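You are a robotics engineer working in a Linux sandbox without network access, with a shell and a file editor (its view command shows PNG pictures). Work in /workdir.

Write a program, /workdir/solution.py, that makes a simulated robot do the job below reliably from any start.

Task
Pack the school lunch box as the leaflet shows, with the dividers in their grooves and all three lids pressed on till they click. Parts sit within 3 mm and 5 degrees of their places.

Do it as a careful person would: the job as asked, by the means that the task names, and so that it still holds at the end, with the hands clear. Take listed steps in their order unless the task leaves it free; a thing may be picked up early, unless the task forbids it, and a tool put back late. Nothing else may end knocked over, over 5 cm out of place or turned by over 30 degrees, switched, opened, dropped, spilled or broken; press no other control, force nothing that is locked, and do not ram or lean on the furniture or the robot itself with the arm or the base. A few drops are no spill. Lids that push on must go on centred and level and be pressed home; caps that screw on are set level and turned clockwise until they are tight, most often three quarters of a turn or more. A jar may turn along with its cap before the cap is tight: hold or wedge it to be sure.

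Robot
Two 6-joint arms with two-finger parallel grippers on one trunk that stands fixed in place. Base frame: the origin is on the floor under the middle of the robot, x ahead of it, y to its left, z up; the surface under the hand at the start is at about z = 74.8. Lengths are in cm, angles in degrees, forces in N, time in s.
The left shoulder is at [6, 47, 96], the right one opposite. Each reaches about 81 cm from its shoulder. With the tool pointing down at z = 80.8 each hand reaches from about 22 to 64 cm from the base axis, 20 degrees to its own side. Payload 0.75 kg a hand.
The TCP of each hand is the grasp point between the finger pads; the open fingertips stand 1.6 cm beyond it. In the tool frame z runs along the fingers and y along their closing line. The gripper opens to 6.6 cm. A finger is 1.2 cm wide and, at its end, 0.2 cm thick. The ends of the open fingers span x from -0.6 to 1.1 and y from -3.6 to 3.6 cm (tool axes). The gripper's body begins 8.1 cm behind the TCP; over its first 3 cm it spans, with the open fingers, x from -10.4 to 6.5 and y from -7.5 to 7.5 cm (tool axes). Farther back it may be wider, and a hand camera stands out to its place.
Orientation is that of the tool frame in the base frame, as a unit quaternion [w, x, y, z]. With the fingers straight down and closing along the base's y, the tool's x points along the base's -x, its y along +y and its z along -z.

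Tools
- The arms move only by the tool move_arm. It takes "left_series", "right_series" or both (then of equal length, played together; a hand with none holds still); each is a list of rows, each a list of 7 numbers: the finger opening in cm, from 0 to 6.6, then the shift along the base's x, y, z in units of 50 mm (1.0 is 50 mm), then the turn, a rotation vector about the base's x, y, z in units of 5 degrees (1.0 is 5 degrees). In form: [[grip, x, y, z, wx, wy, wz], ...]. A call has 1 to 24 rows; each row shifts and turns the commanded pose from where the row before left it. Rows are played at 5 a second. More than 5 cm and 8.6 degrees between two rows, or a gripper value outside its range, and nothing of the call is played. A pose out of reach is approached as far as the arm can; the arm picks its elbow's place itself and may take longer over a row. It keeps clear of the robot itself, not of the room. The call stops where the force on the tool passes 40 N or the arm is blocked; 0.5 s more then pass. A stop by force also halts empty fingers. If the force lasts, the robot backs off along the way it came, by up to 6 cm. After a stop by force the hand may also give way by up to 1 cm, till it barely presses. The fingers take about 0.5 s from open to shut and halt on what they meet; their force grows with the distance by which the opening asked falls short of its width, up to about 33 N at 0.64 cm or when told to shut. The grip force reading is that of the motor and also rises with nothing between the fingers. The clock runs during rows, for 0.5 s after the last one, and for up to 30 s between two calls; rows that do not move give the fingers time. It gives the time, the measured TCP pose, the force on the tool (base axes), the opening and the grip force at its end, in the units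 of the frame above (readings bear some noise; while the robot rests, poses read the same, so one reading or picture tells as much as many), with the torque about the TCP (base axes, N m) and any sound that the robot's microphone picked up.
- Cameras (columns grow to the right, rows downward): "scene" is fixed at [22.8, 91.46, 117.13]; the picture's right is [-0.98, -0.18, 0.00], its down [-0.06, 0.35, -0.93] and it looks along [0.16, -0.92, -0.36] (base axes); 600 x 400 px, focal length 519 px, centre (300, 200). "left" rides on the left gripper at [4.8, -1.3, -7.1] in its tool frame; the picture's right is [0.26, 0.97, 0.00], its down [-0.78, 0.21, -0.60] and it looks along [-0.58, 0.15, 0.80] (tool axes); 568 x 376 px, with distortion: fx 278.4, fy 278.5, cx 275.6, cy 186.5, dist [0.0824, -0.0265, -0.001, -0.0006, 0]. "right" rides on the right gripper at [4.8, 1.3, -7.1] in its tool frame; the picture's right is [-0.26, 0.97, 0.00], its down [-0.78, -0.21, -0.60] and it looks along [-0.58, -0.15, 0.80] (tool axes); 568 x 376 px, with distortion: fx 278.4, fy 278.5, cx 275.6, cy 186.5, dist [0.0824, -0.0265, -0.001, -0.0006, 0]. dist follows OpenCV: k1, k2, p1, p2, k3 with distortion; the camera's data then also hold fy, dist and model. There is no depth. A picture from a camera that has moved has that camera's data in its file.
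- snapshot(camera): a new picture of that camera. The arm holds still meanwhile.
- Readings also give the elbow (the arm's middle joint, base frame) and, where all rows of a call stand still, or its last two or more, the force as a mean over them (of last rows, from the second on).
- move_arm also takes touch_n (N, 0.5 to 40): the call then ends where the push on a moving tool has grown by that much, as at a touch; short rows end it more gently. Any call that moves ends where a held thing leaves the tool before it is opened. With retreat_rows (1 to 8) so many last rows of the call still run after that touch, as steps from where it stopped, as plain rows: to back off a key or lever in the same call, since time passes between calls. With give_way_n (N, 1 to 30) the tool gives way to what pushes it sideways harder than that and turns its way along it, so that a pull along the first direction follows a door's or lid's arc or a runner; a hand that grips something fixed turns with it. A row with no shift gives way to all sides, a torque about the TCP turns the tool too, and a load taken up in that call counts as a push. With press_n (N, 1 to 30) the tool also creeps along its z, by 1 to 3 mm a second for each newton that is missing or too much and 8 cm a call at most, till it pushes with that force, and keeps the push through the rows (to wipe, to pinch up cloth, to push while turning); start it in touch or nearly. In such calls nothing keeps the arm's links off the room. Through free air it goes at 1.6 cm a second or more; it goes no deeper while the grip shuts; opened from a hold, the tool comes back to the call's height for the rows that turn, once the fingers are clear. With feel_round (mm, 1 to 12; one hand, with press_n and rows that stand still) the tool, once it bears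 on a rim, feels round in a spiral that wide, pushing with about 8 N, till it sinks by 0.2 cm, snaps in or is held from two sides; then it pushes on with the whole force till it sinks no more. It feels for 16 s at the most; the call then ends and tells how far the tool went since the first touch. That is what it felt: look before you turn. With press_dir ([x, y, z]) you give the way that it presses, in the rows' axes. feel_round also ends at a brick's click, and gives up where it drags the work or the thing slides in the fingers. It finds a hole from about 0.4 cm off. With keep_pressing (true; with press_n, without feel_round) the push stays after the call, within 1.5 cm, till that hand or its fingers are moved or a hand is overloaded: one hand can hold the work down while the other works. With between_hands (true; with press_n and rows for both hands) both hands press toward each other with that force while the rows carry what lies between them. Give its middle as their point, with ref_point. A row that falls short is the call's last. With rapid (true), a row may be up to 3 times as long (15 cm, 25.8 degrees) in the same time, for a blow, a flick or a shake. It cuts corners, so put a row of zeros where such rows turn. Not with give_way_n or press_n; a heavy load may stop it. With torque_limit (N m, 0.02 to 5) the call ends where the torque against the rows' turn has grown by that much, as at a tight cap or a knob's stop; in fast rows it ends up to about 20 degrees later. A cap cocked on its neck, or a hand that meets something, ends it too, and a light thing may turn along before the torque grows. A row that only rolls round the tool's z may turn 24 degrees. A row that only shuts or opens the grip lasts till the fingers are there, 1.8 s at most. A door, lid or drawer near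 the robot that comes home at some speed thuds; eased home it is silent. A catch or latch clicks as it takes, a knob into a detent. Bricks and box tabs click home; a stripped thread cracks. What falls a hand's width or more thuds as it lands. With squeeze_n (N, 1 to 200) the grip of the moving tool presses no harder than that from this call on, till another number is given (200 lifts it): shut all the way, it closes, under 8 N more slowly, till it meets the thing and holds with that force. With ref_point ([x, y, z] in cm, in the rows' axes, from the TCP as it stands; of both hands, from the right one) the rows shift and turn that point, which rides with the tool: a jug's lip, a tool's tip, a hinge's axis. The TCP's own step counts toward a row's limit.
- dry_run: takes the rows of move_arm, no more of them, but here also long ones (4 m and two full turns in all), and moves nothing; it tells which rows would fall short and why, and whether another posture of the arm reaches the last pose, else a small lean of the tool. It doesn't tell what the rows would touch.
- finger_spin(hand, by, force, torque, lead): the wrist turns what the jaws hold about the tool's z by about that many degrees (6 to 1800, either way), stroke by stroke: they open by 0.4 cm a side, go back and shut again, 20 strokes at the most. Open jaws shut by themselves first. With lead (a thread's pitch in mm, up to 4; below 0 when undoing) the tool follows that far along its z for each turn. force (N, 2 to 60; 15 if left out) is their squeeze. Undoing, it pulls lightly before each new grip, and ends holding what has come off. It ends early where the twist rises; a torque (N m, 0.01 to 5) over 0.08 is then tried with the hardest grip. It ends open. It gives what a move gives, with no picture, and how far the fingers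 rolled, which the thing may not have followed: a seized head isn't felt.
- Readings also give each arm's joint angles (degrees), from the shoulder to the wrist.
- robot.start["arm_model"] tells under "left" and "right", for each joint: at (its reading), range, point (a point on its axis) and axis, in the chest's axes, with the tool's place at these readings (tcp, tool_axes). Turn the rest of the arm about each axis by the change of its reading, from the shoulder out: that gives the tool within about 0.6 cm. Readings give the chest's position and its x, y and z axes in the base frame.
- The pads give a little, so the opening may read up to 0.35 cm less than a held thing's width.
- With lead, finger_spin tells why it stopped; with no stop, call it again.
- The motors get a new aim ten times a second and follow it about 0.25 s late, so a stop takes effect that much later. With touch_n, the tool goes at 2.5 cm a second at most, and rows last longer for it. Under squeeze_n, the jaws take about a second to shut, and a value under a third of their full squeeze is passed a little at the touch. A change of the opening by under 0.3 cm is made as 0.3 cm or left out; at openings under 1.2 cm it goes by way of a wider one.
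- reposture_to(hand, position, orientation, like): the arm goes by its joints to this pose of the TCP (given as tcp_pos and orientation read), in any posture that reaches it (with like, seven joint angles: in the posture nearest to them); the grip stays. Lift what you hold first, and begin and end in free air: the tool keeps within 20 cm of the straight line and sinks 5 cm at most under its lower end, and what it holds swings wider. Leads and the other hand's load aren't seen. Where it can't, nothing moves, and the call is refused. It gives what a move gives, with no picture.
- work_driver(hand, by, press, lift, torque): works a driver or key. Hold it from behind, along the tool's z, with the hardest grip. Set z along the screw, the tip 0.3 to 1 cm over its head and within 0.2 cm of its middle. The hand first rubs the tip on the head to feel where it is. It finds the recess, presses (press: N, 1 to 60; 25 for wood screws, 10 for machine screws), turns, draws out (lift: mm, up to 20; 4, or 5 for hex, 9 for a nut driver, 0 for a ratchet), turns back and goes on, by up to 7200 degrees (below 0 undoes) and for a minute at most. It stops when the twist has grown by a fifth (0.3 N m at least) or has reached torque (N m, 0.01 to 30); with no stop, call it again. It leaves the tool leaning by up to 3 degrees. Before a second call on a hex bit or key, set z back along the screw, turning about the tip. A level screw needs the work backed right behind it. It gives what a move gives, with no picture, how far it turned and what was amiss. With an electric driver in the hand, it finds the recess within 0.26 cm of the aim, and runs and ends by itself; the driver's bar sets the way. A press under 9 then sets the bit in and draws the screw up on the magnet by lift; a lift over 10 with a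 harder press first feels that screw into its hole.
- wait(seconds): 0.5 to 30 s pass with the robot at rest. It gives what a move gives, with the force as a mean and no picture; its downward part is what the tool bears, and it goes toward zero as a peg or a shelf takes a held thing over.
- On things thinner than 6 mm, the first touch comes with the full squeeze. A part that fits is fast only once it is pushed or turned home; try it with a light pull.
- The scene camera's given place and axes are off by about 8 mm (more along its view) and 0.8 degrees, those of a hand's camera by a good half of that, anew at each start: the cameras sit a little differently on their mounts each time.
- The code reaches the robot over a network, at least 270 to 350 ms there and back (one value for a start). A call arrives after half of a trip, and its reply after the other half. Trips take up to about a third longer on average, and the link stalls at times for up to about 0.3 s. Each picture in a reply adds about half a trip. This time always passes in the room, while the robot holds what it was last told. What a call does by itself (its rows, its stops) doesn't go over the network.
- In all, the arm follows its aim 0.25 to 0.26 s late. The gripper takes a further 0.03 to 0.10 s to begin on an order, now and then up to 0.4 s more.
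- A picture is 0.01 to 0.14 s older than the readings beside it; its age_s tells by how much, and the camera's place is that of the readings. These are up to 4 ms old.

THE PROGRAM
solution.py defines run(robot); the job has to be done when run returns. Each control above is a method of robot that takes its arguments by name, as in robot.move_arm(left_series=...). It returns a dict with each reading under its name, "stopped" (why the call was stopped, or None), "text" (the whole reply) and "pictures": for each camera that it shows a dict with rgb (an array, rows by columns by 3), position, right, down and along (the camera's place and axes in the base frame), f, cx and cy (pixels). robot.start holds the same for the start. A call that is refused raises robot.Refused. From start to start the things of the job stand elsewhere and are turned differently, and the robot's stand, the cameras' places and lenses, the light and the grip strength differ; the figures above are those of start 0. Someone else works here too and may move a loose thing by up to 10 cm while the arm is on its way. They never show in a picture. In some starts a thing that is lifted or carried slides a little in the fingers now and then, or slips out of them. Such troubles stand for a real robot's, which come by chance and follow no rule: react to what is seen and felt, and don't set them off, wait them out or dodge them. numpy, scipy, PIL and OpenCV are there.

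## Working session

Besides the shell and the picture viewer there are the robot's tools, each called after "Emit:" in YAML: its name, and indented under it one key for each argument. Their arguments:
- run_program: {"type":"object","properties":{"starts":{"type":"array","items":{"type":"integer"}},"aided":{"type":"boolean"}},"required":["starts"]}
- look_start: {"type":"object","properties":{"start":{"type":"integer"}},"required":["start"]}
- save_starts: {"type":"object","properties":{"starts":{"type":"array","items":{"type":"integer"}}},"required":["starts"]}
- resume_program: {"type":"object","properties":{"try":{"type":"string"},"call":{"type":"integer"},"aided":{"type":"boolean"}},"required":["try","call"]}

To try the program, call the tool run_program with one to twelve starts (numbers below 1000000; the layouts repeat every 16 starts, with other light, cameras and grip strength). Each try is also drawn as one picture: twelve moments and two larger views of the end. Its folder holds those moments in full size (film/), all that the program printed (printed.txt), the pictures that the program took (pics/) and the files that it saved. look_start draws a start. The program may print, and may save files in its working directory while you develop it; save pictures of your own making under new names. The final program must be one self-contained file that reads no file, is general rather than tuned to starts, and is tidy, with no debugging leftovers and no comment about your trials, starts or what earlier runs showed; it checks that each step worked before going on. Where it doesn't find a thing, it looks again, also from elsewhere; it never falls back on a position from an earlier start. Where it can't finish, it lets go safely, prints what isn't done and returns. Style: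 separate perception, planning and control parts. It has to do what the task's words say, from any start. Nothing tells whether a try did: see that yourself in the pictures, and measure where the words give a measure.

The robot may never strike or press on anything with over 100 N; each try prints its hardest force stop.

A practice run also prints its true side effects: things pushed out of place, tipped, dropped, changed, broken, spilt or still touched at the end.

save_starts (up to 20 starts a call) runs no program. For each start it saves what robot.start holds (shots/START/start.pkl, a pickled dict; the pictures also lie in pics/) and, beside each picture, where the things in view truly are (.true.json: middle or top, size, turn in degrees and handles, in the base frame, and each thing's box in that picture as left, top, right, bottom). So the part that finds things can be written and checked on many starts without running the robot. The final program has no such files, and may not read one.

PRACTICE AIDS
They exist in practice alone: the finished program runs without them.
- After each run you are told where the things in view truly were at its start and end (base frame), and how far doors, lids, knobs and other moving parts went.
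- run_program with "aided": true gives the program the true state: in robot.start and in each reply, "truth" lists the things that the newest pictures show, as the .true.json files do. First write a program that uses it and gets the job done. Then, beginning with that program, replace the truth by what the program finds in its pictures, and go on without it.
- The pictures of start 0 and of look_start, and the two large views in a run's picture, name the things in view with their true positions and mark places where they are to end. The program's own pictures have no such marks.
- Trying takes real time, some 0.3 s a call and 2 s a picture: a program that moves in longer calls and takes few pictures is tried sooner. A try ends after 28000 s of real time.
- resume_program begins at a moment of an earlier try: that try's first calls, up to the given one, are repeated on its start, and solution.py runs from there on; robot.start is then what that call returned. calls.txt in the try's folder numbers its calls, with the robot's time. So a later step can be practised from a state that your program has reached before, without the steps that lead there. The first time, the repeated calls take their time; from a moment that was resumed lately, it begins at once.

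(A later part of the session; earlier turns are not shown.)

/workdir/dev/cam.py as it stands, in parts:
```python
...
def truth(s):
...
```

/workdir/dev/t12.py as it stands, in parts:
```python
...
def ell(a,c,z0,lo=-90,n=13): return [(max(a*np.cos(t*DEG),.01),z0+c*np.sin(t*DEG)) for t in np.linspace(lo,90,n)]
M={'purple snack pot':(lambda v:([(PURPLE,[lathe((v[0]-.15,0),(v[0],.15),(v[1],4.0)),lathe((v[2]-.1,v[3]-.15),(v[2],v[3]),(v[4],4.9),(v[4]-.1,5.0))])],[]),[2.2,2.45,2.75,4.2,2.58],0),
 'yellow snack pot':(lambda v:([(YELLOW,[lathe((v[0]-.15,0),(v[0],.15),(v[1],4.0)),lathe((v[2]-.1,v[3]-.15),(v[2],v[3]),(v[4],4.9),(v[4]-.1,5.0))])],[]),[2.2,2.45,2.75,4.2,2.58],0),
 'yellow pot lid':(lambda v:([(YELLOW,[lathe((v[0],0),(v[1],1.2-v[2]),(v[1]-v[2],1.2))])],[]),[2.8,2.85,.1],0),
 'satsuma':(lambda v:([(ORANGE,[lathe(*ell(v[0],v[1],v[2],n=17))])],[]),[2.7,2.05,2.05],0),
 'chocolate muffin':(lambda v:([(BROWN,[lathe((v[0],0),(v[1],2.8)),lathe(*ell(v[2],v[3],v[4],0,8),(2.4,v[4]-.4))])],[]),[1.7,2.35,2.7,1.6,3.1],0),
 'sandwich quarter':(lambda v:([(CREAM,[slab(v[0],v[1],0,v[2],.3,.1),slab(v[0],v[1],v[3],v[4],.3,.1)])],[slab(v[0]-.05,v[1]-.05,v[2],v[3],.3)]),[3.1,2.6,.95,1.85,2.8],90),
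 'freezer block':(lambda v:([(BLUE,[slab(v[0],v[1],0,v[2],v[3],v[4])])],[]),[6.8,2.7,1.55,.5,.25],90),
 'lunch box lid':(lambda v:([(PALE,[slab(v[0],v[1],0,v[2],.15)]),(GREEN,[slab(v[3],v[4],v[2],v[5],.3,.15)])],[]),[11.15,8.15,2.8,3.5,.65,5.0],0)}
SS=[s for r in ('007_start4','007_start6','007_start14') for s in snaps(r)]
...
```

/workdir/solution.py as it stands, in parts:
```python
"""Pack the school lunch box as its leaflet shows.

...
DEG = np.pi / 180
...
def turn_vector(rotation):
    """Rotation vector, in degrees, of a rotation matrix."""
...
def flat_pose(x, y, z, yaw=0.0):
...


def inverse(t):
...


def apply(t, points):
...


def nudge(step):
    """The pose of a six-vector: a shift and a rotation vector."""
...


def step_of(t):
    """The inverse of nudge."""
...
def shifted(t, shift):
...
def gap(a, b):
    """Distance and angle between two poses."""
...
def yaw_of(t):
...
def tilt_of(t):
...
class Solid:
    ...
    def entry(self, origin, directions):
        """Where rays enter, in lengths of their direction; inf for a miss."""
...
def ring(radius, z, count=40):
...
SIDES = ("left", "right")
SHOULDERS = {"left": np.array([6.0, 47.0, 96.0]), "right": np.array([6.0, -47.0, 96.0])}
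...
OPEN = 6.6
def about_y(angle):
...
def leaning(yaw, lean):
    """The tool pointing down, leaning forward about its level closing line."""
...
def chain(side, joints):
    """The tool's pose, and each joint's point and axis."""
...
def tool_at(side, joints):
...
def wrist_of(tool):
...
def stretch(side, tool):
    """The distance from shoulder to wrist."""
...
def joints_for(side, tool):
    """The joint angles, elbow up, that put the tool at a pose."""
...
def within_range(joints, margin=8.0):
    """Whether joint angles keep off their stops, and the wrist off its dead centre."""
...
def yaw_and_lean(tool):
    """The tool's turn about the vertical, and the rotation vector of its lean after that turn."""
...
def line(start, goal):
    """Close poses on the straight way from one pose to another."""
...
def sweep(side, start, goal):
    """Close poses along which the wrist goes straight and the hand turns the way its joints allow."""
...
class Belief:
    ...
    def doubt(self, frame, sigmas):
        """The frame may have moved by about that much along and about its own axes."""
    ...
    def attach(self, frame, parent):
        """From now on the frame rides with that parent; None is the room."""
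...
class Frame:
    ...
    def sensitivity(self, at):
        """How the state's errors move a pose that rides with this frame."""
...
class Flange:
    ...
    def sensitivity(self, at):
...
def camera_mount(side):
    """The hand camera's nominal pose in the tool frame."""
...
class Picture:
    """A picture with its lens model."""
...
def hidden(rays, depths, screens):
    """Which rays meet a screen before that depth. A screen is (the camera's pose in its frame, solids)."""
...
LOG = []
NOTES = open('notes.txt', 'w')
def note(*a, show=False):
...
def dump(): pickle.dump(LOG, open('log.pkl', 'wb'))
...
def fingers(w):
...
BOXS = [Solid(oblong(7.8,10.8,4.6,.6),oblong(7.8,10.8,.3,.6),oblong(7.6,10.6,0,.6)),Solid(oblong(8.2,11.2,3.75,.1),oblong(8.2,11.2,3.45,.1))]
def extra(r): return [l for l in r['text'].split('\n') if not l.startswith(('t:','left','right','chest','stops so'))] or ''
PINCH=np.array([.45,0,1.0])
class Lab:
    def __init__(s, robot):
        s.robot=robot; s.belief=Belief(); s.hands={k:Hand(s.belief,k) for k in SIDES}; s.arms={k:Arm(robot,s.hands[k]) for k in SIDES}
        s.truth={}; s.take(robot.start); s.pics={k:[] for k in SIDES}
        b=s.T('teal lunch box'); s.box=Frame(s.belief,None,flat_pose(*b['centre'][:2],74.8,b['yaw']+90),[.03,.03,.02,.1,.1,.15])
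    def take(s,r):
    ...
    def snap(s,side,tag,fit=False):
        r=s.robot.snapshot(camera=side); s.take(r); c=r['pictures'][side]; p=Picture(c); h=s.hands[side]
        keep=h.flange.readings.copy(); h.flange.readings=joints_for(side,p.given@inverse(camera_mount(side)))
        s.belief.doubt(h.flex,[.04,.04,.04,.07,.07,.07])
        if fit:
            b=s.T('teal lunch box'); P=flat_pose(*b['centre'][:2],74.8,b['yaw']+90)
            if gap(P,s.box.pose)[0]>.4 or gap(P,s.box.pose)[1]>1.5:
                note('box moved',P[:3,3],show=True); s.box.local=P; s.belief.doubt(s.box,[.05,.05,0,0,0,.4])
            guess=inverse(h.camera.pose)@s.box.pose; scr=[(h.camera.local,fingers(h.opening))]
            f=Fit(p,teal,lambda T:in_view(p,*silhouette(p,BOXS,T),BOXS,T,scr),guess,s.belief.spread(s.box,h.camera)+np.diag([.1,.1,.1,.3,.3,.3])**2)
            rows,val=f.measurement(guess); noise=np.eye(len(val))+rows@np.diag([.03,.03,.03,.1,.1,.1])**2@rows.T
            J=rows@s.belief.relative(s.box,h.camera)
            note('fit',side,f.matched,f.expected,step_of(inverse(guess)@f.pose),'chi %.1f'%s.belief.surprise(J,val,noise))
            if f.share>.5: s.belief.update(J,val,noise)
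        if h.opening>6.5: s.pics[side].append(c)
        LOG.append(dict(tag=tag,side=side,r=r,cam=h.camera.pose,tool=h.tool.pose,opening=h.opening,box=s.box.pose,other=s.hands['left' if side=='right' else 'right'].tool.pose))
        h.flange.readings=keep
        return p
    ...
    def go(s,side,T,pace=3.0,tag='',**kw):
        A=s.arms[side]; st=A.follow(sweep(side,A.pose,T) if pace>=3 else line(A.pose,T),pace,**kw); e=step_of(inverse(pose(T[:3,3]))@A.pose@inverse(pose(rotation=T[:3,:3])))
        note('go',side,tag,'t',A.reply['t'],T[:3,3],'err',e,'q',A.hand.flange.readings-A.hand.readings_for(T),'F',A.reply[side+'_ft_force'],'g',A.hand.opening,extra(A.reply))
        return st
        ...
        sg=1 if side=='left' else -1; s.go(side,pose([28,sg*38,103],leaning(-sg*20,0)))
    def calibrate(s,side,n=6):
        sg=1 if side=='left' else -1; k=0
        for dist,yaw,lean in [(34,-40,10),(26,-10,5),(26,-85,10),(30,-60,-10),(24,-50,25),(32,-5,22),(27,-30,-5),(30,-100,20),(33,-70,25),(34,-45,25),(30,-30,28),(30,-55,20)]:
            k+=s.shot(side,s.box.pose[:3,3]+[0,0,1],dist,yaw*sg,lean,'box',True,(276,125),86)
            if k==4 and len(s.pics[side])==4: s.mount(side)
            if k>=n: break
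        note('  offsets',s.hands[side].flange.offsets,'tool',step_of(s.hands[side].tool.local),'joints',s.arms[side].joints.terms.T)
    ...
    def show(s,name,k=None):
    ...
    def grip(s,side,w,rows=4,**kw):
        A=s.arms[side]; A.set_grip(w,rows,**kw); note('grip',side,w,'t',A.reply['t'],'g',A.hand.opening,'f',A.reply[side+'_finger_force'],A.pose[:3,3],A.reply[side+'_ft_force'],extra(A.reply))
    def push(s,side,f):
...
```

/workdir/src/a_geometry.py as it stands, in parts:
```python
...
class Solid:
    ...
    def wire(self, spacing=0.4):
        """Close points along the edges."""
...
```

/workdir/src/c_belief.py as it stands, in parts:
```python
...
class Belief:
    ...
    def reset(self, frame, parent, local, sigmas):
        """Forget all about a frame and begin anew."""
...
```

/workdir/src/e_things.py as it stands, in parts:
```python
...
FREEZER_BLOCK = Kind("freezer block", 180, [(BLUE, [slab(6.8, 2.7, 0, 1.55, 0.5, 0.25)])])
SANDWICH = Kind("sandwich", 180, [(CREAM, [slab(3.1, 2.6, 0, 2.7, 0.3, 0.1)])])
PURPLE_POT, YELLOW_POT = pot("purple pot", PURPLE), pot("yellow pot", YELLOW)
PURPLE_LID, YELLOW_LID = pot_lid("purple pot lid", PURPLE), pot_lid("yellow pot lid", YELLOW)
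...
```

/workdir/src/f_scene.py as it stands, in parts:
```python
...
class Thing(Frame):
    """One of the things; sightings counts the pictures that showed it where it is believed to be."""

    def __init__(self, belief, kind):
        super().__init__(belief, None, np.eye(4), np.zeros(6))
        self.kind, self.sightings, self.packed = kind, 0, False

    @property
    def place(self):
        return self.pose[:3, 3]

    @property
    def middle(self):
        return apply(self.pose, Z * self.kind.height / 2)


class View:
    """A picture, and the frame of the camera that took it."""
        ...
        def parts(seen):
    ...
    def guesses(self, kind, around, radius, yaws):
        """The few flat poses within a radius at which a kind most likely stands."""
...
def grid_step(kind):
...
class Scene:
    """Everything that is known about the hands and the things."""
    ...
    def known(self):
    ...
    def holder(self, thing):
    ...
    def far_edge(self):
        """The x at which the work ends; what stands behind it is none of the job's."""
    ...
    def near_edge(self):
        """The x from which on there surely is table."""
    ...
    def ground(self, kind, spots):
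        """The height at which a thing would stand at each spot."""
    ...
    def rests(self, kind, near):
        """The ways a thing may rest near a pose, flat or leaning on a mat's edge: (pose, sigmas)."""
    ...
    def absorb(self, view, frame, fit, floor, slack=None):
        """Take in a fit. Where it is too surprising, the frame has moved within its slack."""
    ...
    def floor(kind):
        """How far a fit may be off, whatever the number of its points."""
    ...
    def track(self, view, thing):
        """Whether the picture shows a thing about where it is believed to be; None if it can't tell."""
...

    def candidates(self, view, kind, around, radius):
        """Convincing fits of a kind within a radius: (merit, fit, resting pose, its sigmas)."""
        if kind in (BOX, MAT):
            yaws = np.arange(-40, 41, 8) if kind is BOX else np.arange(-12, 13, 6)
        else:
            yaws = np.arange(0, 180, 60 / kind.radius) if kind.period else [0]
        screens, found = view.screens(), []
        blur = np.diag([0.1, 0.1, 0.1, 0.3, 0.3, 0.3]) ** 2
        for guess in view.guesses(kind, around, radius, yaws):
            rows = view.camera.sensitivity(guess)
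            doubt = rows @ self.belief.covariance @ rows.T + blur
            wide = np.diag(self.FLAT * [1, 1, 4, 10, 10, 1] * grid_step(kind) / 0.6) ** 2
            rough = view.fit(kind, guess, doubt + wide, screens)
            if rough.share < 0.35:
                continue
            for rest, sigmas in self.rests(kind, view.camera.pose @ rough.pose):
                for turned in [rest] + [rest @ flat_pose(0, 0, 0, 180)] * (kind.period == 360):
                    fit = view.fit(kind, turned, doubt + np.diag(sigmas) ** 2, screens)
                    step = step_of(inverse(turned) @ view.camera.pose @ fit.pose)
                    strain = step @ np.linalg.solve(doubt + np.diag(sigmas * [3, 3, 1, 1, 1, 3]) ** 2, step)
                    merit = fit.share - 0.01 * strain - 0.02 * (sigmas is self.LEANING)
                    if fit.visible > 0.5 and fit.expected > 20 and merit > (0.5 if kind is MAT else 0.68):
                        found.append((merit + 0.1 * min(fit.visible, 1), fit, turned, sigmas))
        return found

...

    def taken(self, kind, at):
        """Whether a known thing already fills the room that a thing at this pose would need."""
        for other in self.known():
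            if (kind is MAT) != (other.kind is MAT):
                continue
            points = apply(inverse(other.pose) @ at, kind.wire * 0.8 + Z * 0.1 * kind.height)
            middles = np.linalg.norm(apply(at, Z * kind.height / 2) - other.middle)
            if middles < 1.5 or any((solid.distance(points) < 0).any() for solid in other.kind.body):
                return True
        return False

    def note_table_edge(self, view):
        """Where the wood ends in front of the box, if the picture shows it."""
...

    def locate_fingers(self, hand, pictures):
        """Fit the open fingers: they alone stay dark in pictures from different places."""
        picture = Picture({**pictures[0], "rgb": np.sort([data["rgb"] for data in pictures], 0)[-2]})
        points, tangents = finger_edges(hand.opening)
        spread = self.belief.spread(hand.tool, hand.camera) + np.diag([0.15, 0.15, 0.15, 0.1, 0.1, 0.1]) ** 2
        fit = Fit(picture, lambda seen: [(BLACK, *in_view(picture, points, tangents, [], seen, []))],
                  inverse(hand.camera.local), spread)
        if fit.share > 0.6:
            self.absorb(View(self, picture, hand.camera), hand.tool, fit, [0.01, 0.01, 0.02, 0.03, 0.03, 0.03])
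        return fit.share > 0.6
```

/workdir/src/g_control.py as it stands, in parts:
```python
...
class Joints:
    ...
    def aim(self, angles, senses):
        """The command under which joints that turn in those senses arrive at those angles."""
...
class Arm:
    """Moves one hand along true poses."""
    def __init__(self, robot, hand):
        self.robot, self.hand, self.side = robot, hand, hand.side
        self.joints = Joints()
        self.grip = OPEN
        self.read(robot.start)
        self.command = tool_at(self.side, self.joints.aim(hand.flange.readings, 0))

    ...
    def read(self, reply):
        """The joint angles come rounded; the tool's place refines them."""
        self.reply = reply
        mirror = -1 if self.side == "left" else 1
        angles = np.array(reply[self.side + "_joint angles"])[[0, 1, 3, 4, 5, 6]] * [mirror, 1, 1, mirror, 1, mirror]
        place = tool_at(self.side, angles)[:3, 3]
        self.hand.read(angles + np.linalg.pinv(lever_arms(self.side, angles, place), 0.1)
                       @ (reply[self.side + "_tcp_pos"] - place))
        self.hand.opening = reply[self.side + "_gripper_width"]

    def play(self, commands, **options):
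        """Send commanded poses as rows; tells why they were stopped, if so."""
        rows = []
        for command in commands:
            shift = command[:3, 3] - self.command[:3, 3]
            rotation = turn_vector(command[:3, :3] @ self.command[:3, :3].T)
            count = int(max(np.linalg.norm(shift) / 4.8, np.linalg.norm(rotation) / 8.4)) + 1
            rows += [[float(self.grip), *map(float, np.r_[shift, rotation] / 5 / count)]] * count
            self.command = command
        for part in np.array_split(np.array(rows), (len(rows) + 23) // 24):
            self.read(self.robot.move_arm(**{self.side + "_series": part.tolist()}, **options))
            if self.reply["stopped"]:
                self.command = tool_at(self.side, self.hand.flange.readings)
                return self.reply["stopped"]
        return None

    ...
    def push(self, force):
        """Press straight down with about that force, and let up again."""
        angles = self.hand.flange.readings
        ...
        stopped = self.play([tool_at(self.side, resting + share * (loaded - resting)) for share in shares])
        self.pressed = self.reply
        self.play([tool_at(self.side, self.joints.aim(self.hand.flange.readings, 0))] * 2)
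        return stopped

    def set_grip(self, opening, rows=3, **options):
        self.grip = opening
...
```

```bash
cd /workdir; git init -q 2>/dev/null; mv src/g_control.py src/h_control.py; python3 - <<'E'
p='src/f_scene.py'; s=open(p).read()
a=s.index('    def candidates('); b=s.index('    def taken(')
s=s[:a]+'''    def blur(self, view, at):
        """How unsure the camera's own pose makes a pose in the room."""
        rows = view.camera.sensitivity(at)
        return rows @ self.belief.covariance @ rows.T + np.diag([0.1, 0.1, 0.1, 0.3, 0.3, 0.3]) ** 2

    def weigh(self, view, kind, near, screens, visible):
        """Convincing fits of the ways to rest near a pose: (merit, kind, fit, resting pose, its sigmas)."""
        found = []
        for rest, sigmas in self.rests(kind, near):
            for turned in [rest] + [rest @ flat_pose(0, 0, 0, 180)] * (kind.period == 360):
                blur = self.blur(view, turned)
                fit = view.fit(kind, turned, blur + np.diag(sigmas) ** 2, screens)
                step = step_of(inverse(turned) @ view.camera.pose @ fit.pose)
                strain = step @ np.linalg.solve(blur + np.diag(sigmas * [3, 3, 1, 1, 1, 3]) ** 2, step)
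                merit = fit.share - 0.01 * strain - 0.02 * (sigmas is self.LEANING)
                if fit.visible > visible and fit.expected > 20 and merit > (0.5 if kind is MAT else 0.68):
                    found.append((merit + 0.1 * min(fit.visible, 1), kind, fit, turned, sigmas))
        return found

    def candidates(self, view, kind, around, radius):
        if kind in (BOX, MAT):
            yaws = np.arange(-40, 41, 8) if kind is BOX else np.arange(-12, 13, 6)
        else:
            yaws = np.arange(0, 180, 60 / kind.radius) if kind.period else [0]
        screens, found = view.screens(), []
        wide = np.diag(self.FLAT * [1, 1, 4, 10, 10, 1] * grid_step(kind) / 0.6) ** 2
        for guess in view.guesses(kind, around, radius, yaws):
            rough = view.fit(kind, guess, self.blur(view, guess) + wide, screens)
            if rough.share > 0.35:
                found += self.weigh(view, kind, view.camera.pose @ rough.pose, screens, 0.5)
        return found

    def adopt(self, view, thing, candidate):
        _, kind, fit, rest, sigmas = candidate
        self.belief.reset(thing, None, rest, sigmas * [3, 3, 1, 1, 1, 3 * bool(kind.period)])
        self.absorb(view, thing, fit, self.floor(kind))

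    def search(self, view, things, around, radius):
        """Look for things that have no known place; the best fits that don't overlap win."""
        found = [candidate for kind in dict.fromkeys(thing.kind for thing in things)
                 for candidate in self.candidates(view, kind, around, radius)]
        for candidate in sorted(found, key=lambda entry: -entry[0]):
            thing = next((thing for thing in things if thing.kind is candidate[1] and not thing.sightings), None)
            if thing and not self.taken(thing.kind, candidate[3]):
                self.adopt(view, thing, candidate)
                thing.sightings = 1

    def reconsider(self, view, thing):
        """From close by, decide anew which way round a thing is and whether it leans."""
        if thing.kind.period == 360 or len(self.rests(thing.kind, thing.pose)) > 1:
            found = self.weigh(view, thing.kind, thing.pose, view.screens(thing), 0.3)
            if found:
                self.adopt(view, thing, max(found, key=lambda entry: entry[0]))

    def follow(self, view, thing):
        """Track a thing, and look round it if it has been moved; None if the picture can't tell."""
        seen = self.track(view, thing)
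        if seen is False and not self.holder(thing) and not thing.parent and thing.kind is not MAT:
            sightings, thing.sightings = thing.sightings, 0
            self.search(view, [thing], thing.place, 13)
            seen = bool(thing.sightings)
            thing.sightings = thing.sightings or sightings
        return seen

'''+s[b:]
open(p,'w').write(s)

p='src/h_control.py'; s=open(p).read()
s=s.replace('''        self.grip = OPEN
        self.read''','''        self.grip, self.adrift, self.clicks = OPEN, False, 0
        self.read''')
s=s.replace('''        self.reply = reply
''','''        self.reply = reply
        self.clicks += "click" in reply["text"]
''')
s=s.replace('''                self.command = tool_at(self.side, self.hand.flange.readings)
                return''','''                self.command, self.adrift = tool_at(self.side, self.hand.flange.readings), True
                return''')
s=s.replace('''        self.pressed = self.reply
''','')
s=s.replace('''    def set_grip(''','''    def anchor(self, command):
        """Put the commanded pose at a known place again, as is needed after a stop."""
        vector = turn_vector(command[:3, :3]) * DEG
        angle = np.linalg.norm(vector)
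        self.read(self.robot.reposture_to(
            hand=self.side, position=command[:3, 3].tolist(), like=self.reply[self.side + "_joint angles"],
            orientation=np.r_[np.cos(angle / 2), np.sin(angle / 2) * vector / angle].tolist()))
        self.command, self.adrift = command, bool(self.reply["stopped"])

    def set_grip(''')
open(p,'w').write(s)
E
cat > src/g_planning.py <<'E'


# =============================================================================
# Planning: grips, free room and viewpoints
# =============================================================================
REACH = 58.5  # from shoulder to wrist
RISE = 8.0  # the arm has to reach this high over any grip, too


class Grip:
    """How a kind is taken: its width, the grip's height on it, and how far the fingertips reach past that."""

    def __init__(self, width, height, depth, opening=OPEN, spots=((0, 0, 0),), squeeze=200):
        self.width, self.height, self.depth, self.opening = width, height, depth, opening
        self.spots, self.squeeze = spots, squeeze
        self.release = min(width + 0.5, OPEN) if width > 2 else width + 1.3


GRIPS = {
    BOX: Grip(0.7, 4.0, 0.6, 3.0, [(7.8, y, 90) for y in (0, 1.8, -1.8, 5.4, -5.4, 8.8, -8.8)]
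              + [(x, 10.8, 0) for x in (2, -2, 5.5, -5.5)]),
    LONG_DIVIDER: Grip(0.3, 3.1, 0.6, 2.4, [(x, 0, yaw) for x in (2.2, -2.2, 3.7, -3.7) for yaw in (0, 180)]),
    SHORT_DIVIDER: Grip(0.3, 3.1, 0.6, 2.4),
    FREEZER_BLOCK: Grip(5.4, 1.1, 0.45),
    SANDWICH: Grip(5.2, 2.0, 0.7, squeeze=4),
    MUFFIN: Grip(5.4, 3.0, 0.7, squeeze=4),
    SATSUMA: Grip(5.4, 1.95, 0.6, squeeze=6),
    BOX_LID: Grip(1.5, 4.0, 0.5, 4.0),
    **dict.fromkeys((PURPLE_POT, YELLOW_POT), Grip(5.5, 4.1, 0.6)),
    **dict.fromkeys((PURPLE_LID, YELLOW_LID), Grip(5.7, 0.85, 0.45))}


class Goal:
    """Where a thing is to go: a pose on another thing, or in the room."""

    def __init__(self, base, local):
        self.base, self.local = base, local

    @property
    def pose(self):
        return self.base.pose @ self.local if self.base else self.local


class Grasp:
    """A way to move a thing: the tool's pose on it, after turning the thing's frame by one of its symmetries."""

    def __init__(self, cost, side, hold, first_turn, last_turn):
        self.cost, self.side, self.hold = cost, side, hold
        self.first_turn, self.last_turn = first_turn, last_turn

    def tool_on(self, thing):
        return thing.pose @ self.first_turn @ self.hold


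def lean_cost(lean):
    return (lean / (25 if lean > 0 else 18)) ** 2


def reach_cost(reach):
    return np.where(reach < REACH, (np.maximum(reach - 50, 0) / 4) ** 2, np.inf)


def posture_cost(side, tool, rise=RISE):
    joints = joints_for(side, tool)
    if not within_range(joints, 12):
        return np.inf
    reach = max(stretch(side, tool), stretch(side, shifted(tool, Z * rise)))
    return float(reach_cost(reach)) + 0.5 * (joints[5] / 120) ** 2


@functools.lru_cache(maxsize=None)
def holds(kind):
    """The tool's poses on a kind, their costs, and the turns that leave the kind as it was."""
    grip, poses, costs = GRIPS[kind], [], []
    for (x, y, yaw), lean in itertools.product(grip.spots, range(-25, 46, 5)):
        rotation = leaning(yaw, lean)
        poses.append(pose((x, y, grip.height) - rotation @ (FINGERTIP - Z * grip.depth), rotation))
        costs.append(lean_cost(lean) + 0.05 * (y if yaw == 90 else x) ** 2)
    turns = [flat_pose(0, 0, 0, yaw) for yaw in range(0, 360, kind.period or 15)]
    return np.array(poses), np.array(costs), np.array(turns)


def reach_costs(kind, side, poses):
    """A quick estimate that leaves out obstacles: the cost of each hold on a thing at each pose."""
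    tools, _, turns = holds(kind)
    wrists = np.einsum("tij,hj->thi", turns, [np.r_[wrist_of(tool), 1] for tool in tools])
    arms = np.einsum("pij,thj->pthi", np.reshape(poses, (-1, 4, 4))[:, :3], wrists) - SHOULDERS[side]
    return reach_cost(np.linalg.norm(arms + Z * RISE, axis=-1).min(1) + 0.3)


def gripper(opening):
    return fingers(opening) + PALM


class Obstacles:
    """The table, the things on it, and whatever stands behind them."""

    def __init__(self, scene, without=()):
        things = [thing for thing in scene.known() if thing not in without and not scene.holder(thing)]
        self.points = np.vstack([apply(thing.pose, thing.kind.wire) for thing in things] + [np.zeros((0, 3))])
        self.solids = [(inverse(thing.pose), solid) for thing in things for solid in thing.kind.body]
        self.far_edge = scene.far_edge()

    def clearance(self, tool, opening, enough=1.0):
        """The least room round the gripper, up to what is enough."""
        solids = gripper(opening)
        corners = apply(tool, np.vstack([solid.corners for solid in solids]))
        heights = corners[:, 2] - TABLE
        room = min(enough, heights.min(), (self.far_edge + 2 + heights / 2 - corners[:, 0]).min())
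        points = apply(inverse(tool), self.points)
        points = points[(np.abs(points[:, :2]) < (13, 9)).all(1) & (points[:, 2] < 3)]
        pairs = [(solid, points) for solid in solids]
        pairs += [(solid, apply(to_thing, corners[heights < 10])) for to_thing, solid in self.solids]
        for solid, points in pairs:
            near = points[((points - solid.middle) ** 2).sum(1) < (solid.radius + enough) ** 2]
            if len(near):
                room = min(room, solid.distance(near).min())
        return room

    def drop(self, tool, opening):
        """How far above a pose the fingers have to let go to stay clear."""
        height = 0.0
        while height < 3:
            room = self.clearance(shifted(tool, Z * height), opening, 0.2)
            if room > 0.04:
                return height
            height += max(0.1, -room)
        return np.inf


def cheapest(costs, extra, limit):
    """The least sum of a listed cost and a further one that is slow to reckon, and its index."""
    best = (limit, None)
    for index in np.argsort(costs):
        if costs[index] >= best[0]:
            break
        best = min(best, (costs[index] + extra(index), index), key=lambda entry: entry[0])
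    return best if best[1] is not None else (np.inf, None)


def room_cost(room):
    return ((0.8 - min(room, 0.8)) / 0.3) ** 2 if room > 0.05 else np.inf


def plan_grasp(scene, thing, start, goal, sides=SIDES, without=()):
    """The cheapest grasp that takes a thing from one pose to another, or None."""
    grip, (tools, costs, turns) = GRIPS[thing.kind], holds(thing.kind)
    obstacles = Obstacles(scene, [thing, *without])
    best = Grasp(np.inf, None, None, None, None)
    for side in sides:
        bounds = costs + reach_costs(thing.kind, side, [start, goal]).sum(0)
        for index in np.argsort(bounds):
            if bounds[index] >= best.cost:
                break
            firsts, lasts = start @ turns @ tools[index], goal @ turns @ tools[index]
            first, first_turn = cheapest([posture_cost(side, tool) for tool in firsts], lambda k: room_cost(
                obstacles.clearance(firsts[k], grip.opening) + 0.4 * (grip.height < 1.5)), best.cost - costs[index])
            last, last_turn = cheapest([posture_cost(side, tool) for tool in lasts], lambda k: 3 * obstacles.drop(
                lasts[k], grip.release), best.cost - costs[index] - first)
            if costs[index] + first + last < best.cost:
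                best = Grasp(costs[index] + first + last, side, tools[index], turns[first_turn], turns[last_turn])
    return best if best.side else None


def plan_drag(scene, goal):
    """The cheapest pinch on a wall by which to drag the box to a goal, or None."""
    tools, costs, turns = holds(BOX)
    obstacles, start = Obstacles(scene, [scene.box]), scene.box.pose
    grasps = [Grasp(cost + posture_cost(side, start @ turned @ tool) + posture_cost(side, goal @ turned @ tool),
                    side, tool, turned, turned) for side in SIDES for tool, cost in zip(tools, costs) for turned in turns]
    _, index = cheapest([grasp.cost for grasp in grasps], lambda k: room_cost(min(obstacles.clearance(
        at @ grasps[k].first_turn @ grasps[k].hold, GRIPS[BOX].opening) for at in (start, goal))), np.inf)
    return None if index is None else grasps[index]


def plan_touch(scene, point, without):
    """The side and pose in which shut fingers best press down on a point, or None."""
    obstacles, options = Obstacles(scene, without), []
    for side, yaw, lean in itertools.product(SIDES, range(0, 360, 15), range(0, 41, 5)):
        rotation = leaning(yaw, lean)
        options.append((side, pose(point - rotation @ (FINGERTIP + 0.5 * X * min(lean / 5, 1)), rotation), lean))
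    _, index = cheapest([posture_cost(side, tool) + lean_cost(lean) for side, tool, lean in options],
                        lambda k: room_cost(obstacles.clearance(options[k][1], 0) + 0.5), np.inf)
    return None if index is None else options[index][:2]


class FloorPlan:
    """A map of how far each spot is from the edges of the table and of the mats, and from other things."""
    CELL, CORNER, SHAPE = 0.25, np.array([0.0, -90.0]), (400, 720)

    def __init__(self, scene, footprints=()):
        free = np.zeros(self.SHAPE, np.uint8)
        bases = np.vstack([apply(thing.pose, thing.kind.foot) for thing in scene.mats + [scene.box] if thing.sightings])
        low, high = self.cells([(scene.near_edge() - 0.5, bases[:, 1].min()), (scene.far_edge(), bases[:, 1].max())])
        free[low[0]:high[0], low[1]:high[1]] = 1
        for mat in [mat for mat in scene.mats if mat.sightings]:
            cv2.polylines(free, [self.hull(apply(mat.pose, MAT.foot))], True, 0)
        for points in footprints:
            cv2.fillConvexPoly(free, self.hull(points), 0)
        self.room = cv2.distanceTransform(free, cv2.DIST_L2, 5) * self.CELL

    def cells(self, points):
        cells = np.round((np.asarray(points)[..., :2] - self.CORNER) / self.CELL).astype(np.int32)
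        return np.clip(cells, 0, np.array(self.SHAPE, np.int32) - 1)

    def hull(self, points):
        return cv2.convexHull(np.ascontiguousarray(self.cells(points)[:, ::-1]))

    def margins(self, kind, poses):
        """The least room round a kind at each of some poses."""
        rim = kind.wire[np.unique(np.round(kind.wire[:, :2] / 0.7), axis=0, return_index=True)[1]]
        cells = self.cells(np.einsum("pij,nj->pni", poses[:, :2, :3], rim) + poses[:, None, :2, 3])
        return self.room[cells[..., 0], cells[..., 1]].min(1)


def footprint(kind, *poses, margin=0.0):
    """Points whose hull covers a thing on its way over some poses."""
    points = np.vstack([apply(at, kind.wire) for at in poses])
    points = cv2.convexHull(points[:, :2].astype(np.float32))[:, 0]
    return (points[:, None] + ring(margin, 0, 8)[:, :2]).reshape(-1, 2)


def overlap(first, second):
    hulls = [cv2.convexHull(points.astype(np.float32)) for points in (first, second)]
    return cv2.intersectConvexConvex(*hulls)[0] > 0


def free_spots(scene, kind, footprints):
    """Flat poses that leave a thing and the fingers round it room."""
    xs, ys = np.arange(scene.near_edge() + 3, scene.far_edge() - 3, 1.5), np.arange(-60, 60, 1.5)
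    spots = np.array(list(itertools.product(xs, ys)))
    places = np.c_[spots, scene.ground(kind, spots)]
    turns = [flat_pose(0, 0, 0, yaw) for yaw in (range(-90, 90, 30) if kind.period else [0])]
    poses = np.array([shifted(turned, place) for place in places for turned in turns])
    return poses[FloorPlan(scene, footprints).margins(kind, poses) > 0.9]


def skeleton(side, tool):
    """Points along an arm from its elbow to its fingers."""
    _, points, _ = chain(side, joints_for(side, tool))
    return np.vstack([np.linspace(points[2], points[3], 8), np.linspace(points[3], tool[:3, 3] - 8 * tool[:3, 2], 4)])


def arms_apart(side, tool, other_side, other):
    """Whether two arms keep well clear of each other."""
    bones = np.linalg.norm(skeleton(side, tool)[:, None] - skeleton(other_side, other), axis=-1).min()
    if bones < 13 or bones > 32:
        return bones > 32
    solids = gripper(OPEN)
    corners = np.vstack([solid.corners for solid in solids])
    return all(solid.distance(apply(inverse(a) @ b, corners)).min() > 4
               for a, b in ((tool, other), (other, tool)) for solid in solids)


def viewpoint(hand, target, distance, swing, lean, row=130):
    """The tool's pose from which its camera shows a target in a row of the picture, between the fingers."""
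    toward = target - SHOULDERS[hand.side]
    rotation = leaning(np.arctan2(toward[1], toward[0]) / DEG + swing * (1 if hand.side == "left" else -1), lean)
    ray = np.array([0, (row - 186) / 278, 1])
    return pose(target - rotation @ apply(hand.camera.local, ray / np.linalg.norm(ray) * distance), rotation)


def plan_post(scene, hand, worker, targets):
    """The pose from which an idle hand best watches the other one work at some points, or None."""
    target, best = targets.mean(0), (np.inf, None)
    busy = [shifted(worker.tool.pose, Z * rise) for rise in (-5, 0, RISE)]
    obstacles = Obstacles(scene)
    for distance, swing, lean in itertools.product(range(24, 41, 4), range(-75, 76, 25), (0, 12, 24, 36)):
        tool = viewpoint(hand, target, distance, swing, lean)
        cost = distance / 6 + posture_cost(hand.side, tool, 0) / 2 + ((lean - 24) / 20) ** 2
        if cost >= best[0] or tool[2, 3] < TABLE + 12 or obstacles.clearance(tool, OPEN, 2) < 2:
            continue
        camera = tool @ hand.camera.local
        ahead = apply(inverse(camera), targets)
        cost += 6 * hidden(ahead / ahead[:, 2:], ahead[:, 2] - 0.3,
                           [(inverse(busy[1]) @ camera, gripper(worker.opening))]).mean()
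        if cost < best[0] and all(arms_apart(hand.side, tool, worker.side, other) for other in busy):
            best = (cost, tool)
    return best[1]
E
cat > src/i_skills.py <<'E'


# =============================================================================
# Control: looking, taking, setting down and pressing
# =============================================================================
class Trouble(Exception):
    """A step didn't work out."""


def other(side):
    return SIDES[1 - SIDES.index(side)]


class Mover:
    """Moves the two arms about without touching anything, and takes their pictures."""

    def __init__(self, robot, scene):
        self.robot, self.scene = robot, scene
        self.arms = {side: Arm(robot, hand) for side, hand in scene.hands.items()}

    def check(self, arm, stopped):
        if stopped:
            raise Trouble(f"the {arm.side} arm was stopped: {stopped}")

    def go(self, arm, tool, pace=1.0):
        self.check(arm, arm.go(tool, pace))

    def cruising_height(self, arm, tool):
        """The TCP's height at which the hand and its load pass over everything."""
        tops = [apply(thing.pose, thing.kind.wire)[:, 2].max() for thing in self.scene.known()
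                if thing is not arm.hand.held]
        points = np.vstack([solid.corners for solid in gripper(OPEN)])
        if arm.hand.held:
            points = np.vstack([points, apply(arm.hand.held.local, arm.hand.held.kind.wire)])
        return max(tops + [TABLE + 6.2]) + 1.8 - (points @ tool[2, :3]).min()

    def rise(self, arm, height=0.0):
        height = max(height, self.cruising_height(arm, arm.pose))
        if arm.pose[2, 3] < height - 0.5:
            self.go(arm, shifted(arm.pose, Z * (height - arm.pose[2, 3])), 1.5)
        if arm.adrift:
            arm.anchor(tool_at(arm.side, arm.joints.aim(arm.hand.flange.readings, 0)))

    def travel(self, arm, tool):
        """Go up, over and down to a pose; the other arm makes way if it has to."""
        height = max(self.cruising_height(arm, arm.pose), self.cruising_height(arm, tool))
        self.rise(arm, height)
        over = shifted(tool, Z * max(0, height - tool[2, 3]))
        path = self.route(arm, over)
        idle = self.arms[other(arm.side)]
        if not all(arms_apart(arm.side, step, idle.side, idle.pose) for step in path[::2] + [tool]):
            self.park(idle)
        self.check(arm, arm.follow(path, 2.5 if arm.hand.held else 3.5))
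        if over[2, 3] > tool[2, 3]:
            self.go(arm, tool, 1.5)

    def route(self, arm, goal):
        """A free way to a pose: the direct one, or one that draws the hand in first."""
        obstacles = Obstacles(self.scene)
        for share in (0, 0.25, 0.5):
            ends = [shifted(end, share * (SHOULDERS[arm.side] + 20 * X - end[:3, 3]) * [1, 1, 0])
                    for end in (arm.pose, goal)]
            middle = sweep(arm.side, *ends)
            if middle and all(obstacles.clearance(step, OPEN) > 0.3 for step in middle[1:-1:2]):
                return line(arm.pose, ends[0])[:-1] + middle + line(ends[1], goal)[1:]
        raise Trouble(f"the {arm.side} arm has no free way")

    def park(self, arm):
        sign = 1 if arm.side == "left" else -1
        home = pose((28, 38 * sign, 103), leaning(-20 * sign, 0))
        if gap(arm.pose, home)[0] > 2:
            self.rise(arm)
            self.check(arm, arm.follow(self.route(arm, home)))

    def view(self, arm):
        self.last_picture = self.robot.snapshot(camera=arm.side)["pictures"][arm.side]
        picture, hand = Picture(self.last_picture), arm.hand
        hand.read(joints_for(arm.side, picture.given @ inverse(camera_mount(arm.side))))
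        self.scene.belief.doubt(hand.flex, [0.03, 0.03, 0.03, 0.06, 0.06, 0.06])
        return View(self.scene, picture, hand.camera)

    def view_from(self, arm, target, distance, swing, lean, row=130):
        """A view of a target, or None if the arm can't get there."""
        tool = viewpoint(arm.hand, target, distance, swing, lean, row)
        if (posture_cost(arm.side, tool, 0) > 4 or tool[2, 3] < self.cruising_height(arm, tool) + 1
                or Obstacles(self.scene).clearance(tool, OPEN) < 1):
            return None
        self.travel(arm, tool)
        return self.view(arm)


class Surveyor:
    """Finds the things, and how the arms' readings are off."""
    ROUND_THE_BOX = [(34, 5, 10), (26, 37, 5), (26, -38, 10), (30, -13, -10), (24, 0, 25), (32, 42, 22),
                     (27, 17, -5), (30, -53, 20), (33, -23, 25), (34, 0, 25), (30, 17, 28), (38, 0, 25),
                     (37, 20, 30), (37, -20, 30), (43, 0, 22), (43, 30, 25), (43, -30, 25)]
    OVER_A_SIDE = [((-2, 29), 40, 0, 0), ((-13, 18), 32, 0, -10), ((-10, 36), 32, -35, -10), ((7, 27), 32, 20, 12),
                   ((-13, 2), 32, 0, 5), ((-2, 27), 36, -50, 0), ((-4, 30), 36, 50, 0), ((4, 40), 30, 0, 10),
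                   ((0, 0), 36, 0, 15), ((-12, 48), 30, 30, -10), ((-12, 28), 26, 60, 0), ((8, 12), 34, 0, 22)]

    def __init__(self, mover):
        self.mover, self.scene = mover, mover.scene
        self.middle = None

    def find_box(self):
        box = self.scene.box
        box.sightings = 0
        for (x, y), swing, side in itertools.product([(46, 0), (46, 20), (46, -20), (58, 0), (34, 0)], (0, 35), SIDES):
            view = self.mover.view_from(self.mover.arms[side], np.array([x, y, TABLE]), 42, swing, 12, 150)
            if view:
                self.scene.search(view, [box], np.array([x, y]), 35)
            if box.sightings:
                return side
        raise Trouble("the box isn't to be seen")

    def calibrate(self, arm):
        """Pictures of the box from several sides tell where the hand's camera and fingers truly are."""
        pictures, sightings, located = [], 0, False
        for distance, swing, lean in self.ROUND_THE_BOX:
            view = self.mover.view_from(arm, self.scene.box.place + Z, distance, swing, lean)
            if view:
                sightings += bool(self.scene.follow(view, self.scene.box))
                self.scene.note_table_edge(view)
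                pictures.append(self.mover.last_picture)
                located = located or (len(pictures) > 3 and self.scene.locate_fingers(arm.hand, pictures))
            if sightings > 4 and located:
                return
        if sightings < 2:
            raise Trouble(f"the {arm.side} hand can't be calibrated on the box")

    def begin(self):
        for arm in self.mover.arms.values():
            self.mover.park(arm)
        first = self.find_box()
        for side in (first, other(first)):
            self.calibrate(self.mover.arms[side])
        self.middle = self.scene.box.place
        self.look_around(self.scene.mats)
        self.look_around(self.scene.parts)

    def look_around(self, things, near=None):
        """View the table from one place after another, till each thing has been seen twice."""
        scene = self.scene
        places = [(side, self.middle + (x, y * sign, 2), *manner) for (x, y), *manner in self.OVER_A_SIDE
                  for side, sign in (("left", 1), ("right", -1))]
        if near is not None:
            places = [(side, np.r_[near[:2], TABLE + 2], *manner) for manner in self.ROUND_THE_BOX[:12:3]
                      for side in [SIDES[int(near[1] < 0)]]] + places
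        for side, target, *manner in places:
            view = self.mover.view_from(self.mover.arms[side], target, *manner, 160)
            if not view:
                continue
            for thing in scene.known():
                if scene.track(view, thing) is False and thing in things and not thing.parent:
                    thing.sightings = max(min(thing.sightings, 3) - 2, 0)
            scene.search(view, [thing for thing in things if not thing.sightings], target, 35)
            scene.note_table_edge(view)
            if all(thing.sightings > 1 for thing in things):
                break
        return all(thing.sightings for thing in things)


class Handler:
    """Takes things, sets them down, drags and presses them."""

    def __init__(self, mover):
        self.mover, self.scene, self.arms = mover, mover.scene, mover.arms

    def look(self, arm, *things):
        """Track the box, some things and their neighbours; tells of each of these things whether it showed."""
        view, scene = self.mover.view(arm), self.scene
        self.last_view = view
        near = [thing for thing in scene.parts if thing.sightings and thing not in things
                and np.linalg.norm(thing.place - things[0].place) < thing.kind.radius + 11]
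        seen = {thing: scene.follow(view, thing) for thing in dict.fromkeys([scene.box, *things, *near])}
        return [seen[thing] for thing in things]

    def post(self, arm, points):
        """Bring the idle hand to where it can watch, unless it sees well enough already."""
        idle = self.arms[other(arm.side)]
        tool = plan_post(self.scene, idle.hand, arm.hand, points)
        if tool is None:
            self.mover.park(idle)
            return None
        distance, angle = gap(idle.pose, tool)
        if distance > 1.5 or angle > 5:
            self.mover.rise(idle)
            path = self.mover.route(idle, tool)
            if not all(arms_apart(idle.side, step, arm.side, arm.pose) for step in path[::2]):
                self.mover.park(idle)
                path = self.mover.route(idle, tool)
            self.mover.check(idle, idle.follow(path))
        return idle

    def close_in(self, thing, grasp):
        """Bring the open fingers round a thing, looking twice on the way; False if the grasp no longer fits."""
        arm, grip, planned = self.arms[grasp.side], GRIPS[thing.kind], grasp.tool_on(thing)
        self.mover.rise(arm)
        arm.set_grip(grip.opening, squeeze_n=200)
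        clear = thing.kind.height - grip.height + grip.depth + 1.2
        self.mover.travel(arm, shifted(planned, Z * RISE))
        for height in (clear, 0):
            seen, = self.look(arm, thing)
            if height and thing is not self.scene.box and not thing.parent:
                self.scene.reconsider(self.last_view, thing)
            if seen is False:
                raise Lost(thing)
            tool = grasp.tool_on(thing)
            distance, angle = gap(tool, planned)
            if distance > 1.5 or angle > 10 or Obstacles(self.scene, [thing]).clearance(tool, grip.opening) < -0.15:
                return False
            self.mover.go(arm, shifted(tool, Z * height))
        return True

    def shut(self, arm, thing):
        grip = GRIPS[thing.kind]
        arm.set_grip(0, 9 if grip.squeeze < 20 else 4, squeeze_n=grip.squeeze)
        if not max(grip.width - 0.7, 0.08) < arm.hand.opening < grip.width + 0.45:
            arm.set_grip(grip.opening, 4)
            raise Trouble(f"the fingers didn't close on the {thing.kind.name}")

    def take(self, thing, grasp):
        """Grip a thing and lift it; False if it has to be planned anew."""
        arm = self.arms[grasp.side]
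        if not self.close_in(thing, grasp):
            return False
        self.shut(arm, thing)
        off = step_of(grasp.hold @ inverse(arm.pose) @ thing.pose @ grasp.first_turn) * [1, 0, 1, 0, 1, 0]
        self.scene.belief.reset(thing, arm.hand.tool, inverse(grasp.hold) @ nudge(off), [0.12, 0.05, 0.12, 0.6, 1.5, 0.6])
        arm.hand.held, thing.packed = thing, False
        self.mover.go(arm, shifted(arm.pose, Z * 2.0), 0.7)
        self.check_hold(arm)
        return True

    def check_hold(self, arm):
        thing = arm.hand.held
        seen, = self.look(arm, thing)
        if arm.hand.opening < max(GRIPS[thing.kind].width - 1.5, 0.05):
            raise Trouble(f"the {thing.kind.name} slipped out")
        return seen

    def servo(self, arm, goal, offset, tolerance, watcher):
        """Bring the held thing to a pose in a goal's frame, by what both cameras show."""
        thing = arm.hand.held
        for attempt in range(4):
            for eye in [arm] + [watcher] * (watcher is not None):
                self.look(eye, thing)
            miss = step_of(inverse(goal.pose @ offset) @ thing.pose)
            if max(np.abs(miss[:2]).max(), abs(miss[2]) / 2, np.abs(miss[3:]).max() * DEG * thing.kind.radius) < tolerance:
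                break
            if attempt < 3:
                self.mover.go(arm, goal.pose @ offset @ inverse(thing.local), 0.5)
        return miss

    def carry(self, arm, goal, offset):
        """Take the held thing to a pose in a goal's frame, where the other hand can watch it."""
        thing = arm.hand.held
        tool = goal.pose @ offset @ inverse(thing.local)
        self.mover.travel(arm, shifted(tool, Z * max(self.mover.cruising_height(arm, tool) - tool[2, 3], 0)))
        watcher = self.post(arm, apply(goal.pose @ offset, thing.kind.wire[::10])) if goal.base else None
        if watcher:
            self.look(watcher, thing)
        self.check_hold(arm)
        tool = goal.pose @ offset @ inverse(thing.local)
        if posture_cost(arm.side, tool, 2) == np.inf:
            raise Trouble(f"the place of the {thing.kind.name} is out of reach now")
        if np.linalg.norm((tool - arm.pose)[:2, 3]) > 0.7:
            self.mover.travel(arm, tool)
        else:
            self.mover.go(arm, tool)
        return watcher

    def let_go(self, arm, goal, fall):
        """Open the fingers a little and draw them up; the thing is then believed at its goal's height."""
        thing, grip = arm.hand.held, GRIPS[arm.hand.held.kind]
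        off = step_of(inverse(goal.pose) @ thing.pose) * [1, 1, 0, 0, 0, 1]
        arm.set_grip(grip.release, 5)
        arm.hand.held = None
        slack = 0.1 + 0.1 * fall
        self.scene.belief.reset(thing, goal.base, goal.local @ nudge(off), [slack, slack, 0.15, 1, 1, 1 + fall])
        self.mover.go(arm, shifted(arm.pose, Z * 3.0), 0.7)
        self.mover.rise(arm)

    def set_down(self, arm, goal, over, tolerance=0.1):
        """Lower the held thing from a height over its goal as far as the fingers fit, and let go."""
        thing, grip = arm.hand.held, GRIPS[arm.hand.held.kind]
        watcher = self.carry(arm, goal, pose(Z * over))
        if goal.base:
            self.servo(arm, goal, pose(Z * over), max(tolerance, 0.15), watcher)
        fall = min(Obstacles(self.scene).drop(goal.pose @ inverse(thing.local), grip.release), over)
        if goal.base and fall + 0.6 < over:
            self.mover.go(arm, goal.pose @ pose(Z * (fall + 0.5)) @ inverse(thing.local), 0.7)
            self.servo(arm, goal, pose(Z * (fall + 0.5)), tolerance, watcher)
        self.mover.go(arm, goal.pose @ pose(Z * (fall + 0.08)) @ inverse(thing.local), 0.5)
        self.let_go(arm, goal, fall)
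        return watcher

    def slot_in(self, arm, goal):
        """Put a divider in its grooves: one corner goes first and feels for the wall, which lines up the other."""
        thing = arm.hand.held
        half, rim = thing.kind.wire[:, 0].max(), BOX.height - BOX_FLOOR
        if thing.kind is LONG_DIVIDER:
            lead = np.sign(goal.pose[0, 0])
        else:
            lead = np.sign(goal.local[1, 0] * goal.local[1, 3])

        def tipped(angle, past, depth):
            """The leading edge is that far past its place where it crosses the rim, and that deep under it."""
            return (pose((lead * (half + past), 0, rim), about_y(lead * angle)) @ pose((-lead * half, 0, -depth)))

        angle = 0.65 / half / DEG
        watcher = self.carry(arm, goal, tipped(angle, -0.2, -0.6))
        self.servo(arm, goal, tipped(angle, -0.2, -0.6), 0.1, watcher)
        to_tool = inverse(thing.local)
        self.mover.go(arm, goal.pose @ tipped(angle, -0.15, 0.7) @ to_tool, 0.4)
        steps = [tipped(angle, 0.25, 0.7), tipped(angle / 2, 0.33, 0.75), tipped(0, 0.38, 0.9), tipped(0, 0.33, 1.6)]
        self.mover.check(arm, arm.follow([arm.pose] + [goal.pose @ step @ to_tool for step in steps], 0.15, False))
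        self.scene.belief.doubt(self.scene.box, [0.25, 0.25, 0, 0, 0, 0.7])
        self.scene.belief.doubt(thing, [0.05, 0, 0.05, 0, 1.0, 0])
        for eye in [watcher] * (watcher is not None) + [arm]:
            self.look(eye, thing)
        miss = step_of(inverse(goal.pose) @ thing.pose)
        if abs(miss[4]) * DEG * half > 0.3 or miss[2] > rim - 1.0 or abs(miss[1]) > 0.35:
            raise Trouble(f"the {thing.kind.name} missed its grooves")
        self.mover.check(arm, arm.go(shifted(arm.pose, Z * (0.1 - miss[2])), 0.5, free=False))
        self.let_go(arm, goal, 0)
        return watcher

    def drag(self, goal):
        """Slide the box to a goal by one of its walls."""
        box = self.scene.box
        for _ in range(3):
            grasp = plan_drag(self.scene, goal)
            if grasp and self.close_in(box, grasp):
                break
        else:
            raise Trouble("the box can't be gripped")
        arm = self.arms[grasp.side]
        self.shut(arm, box)
        on_hand = inverse(arm.pose) @ box.pose
        stopped = arm.go(goal @ inverse(on_hand), 0.8, free=False)
        reached = arm.pose @ on_hand
        self.scene.belief.reset(box, None, flat_pose(*reached[:2, 3], TABLE, yaw_of(reached)), Scene.FLAT * [1, 1, 1, 1, 1, 0.6])
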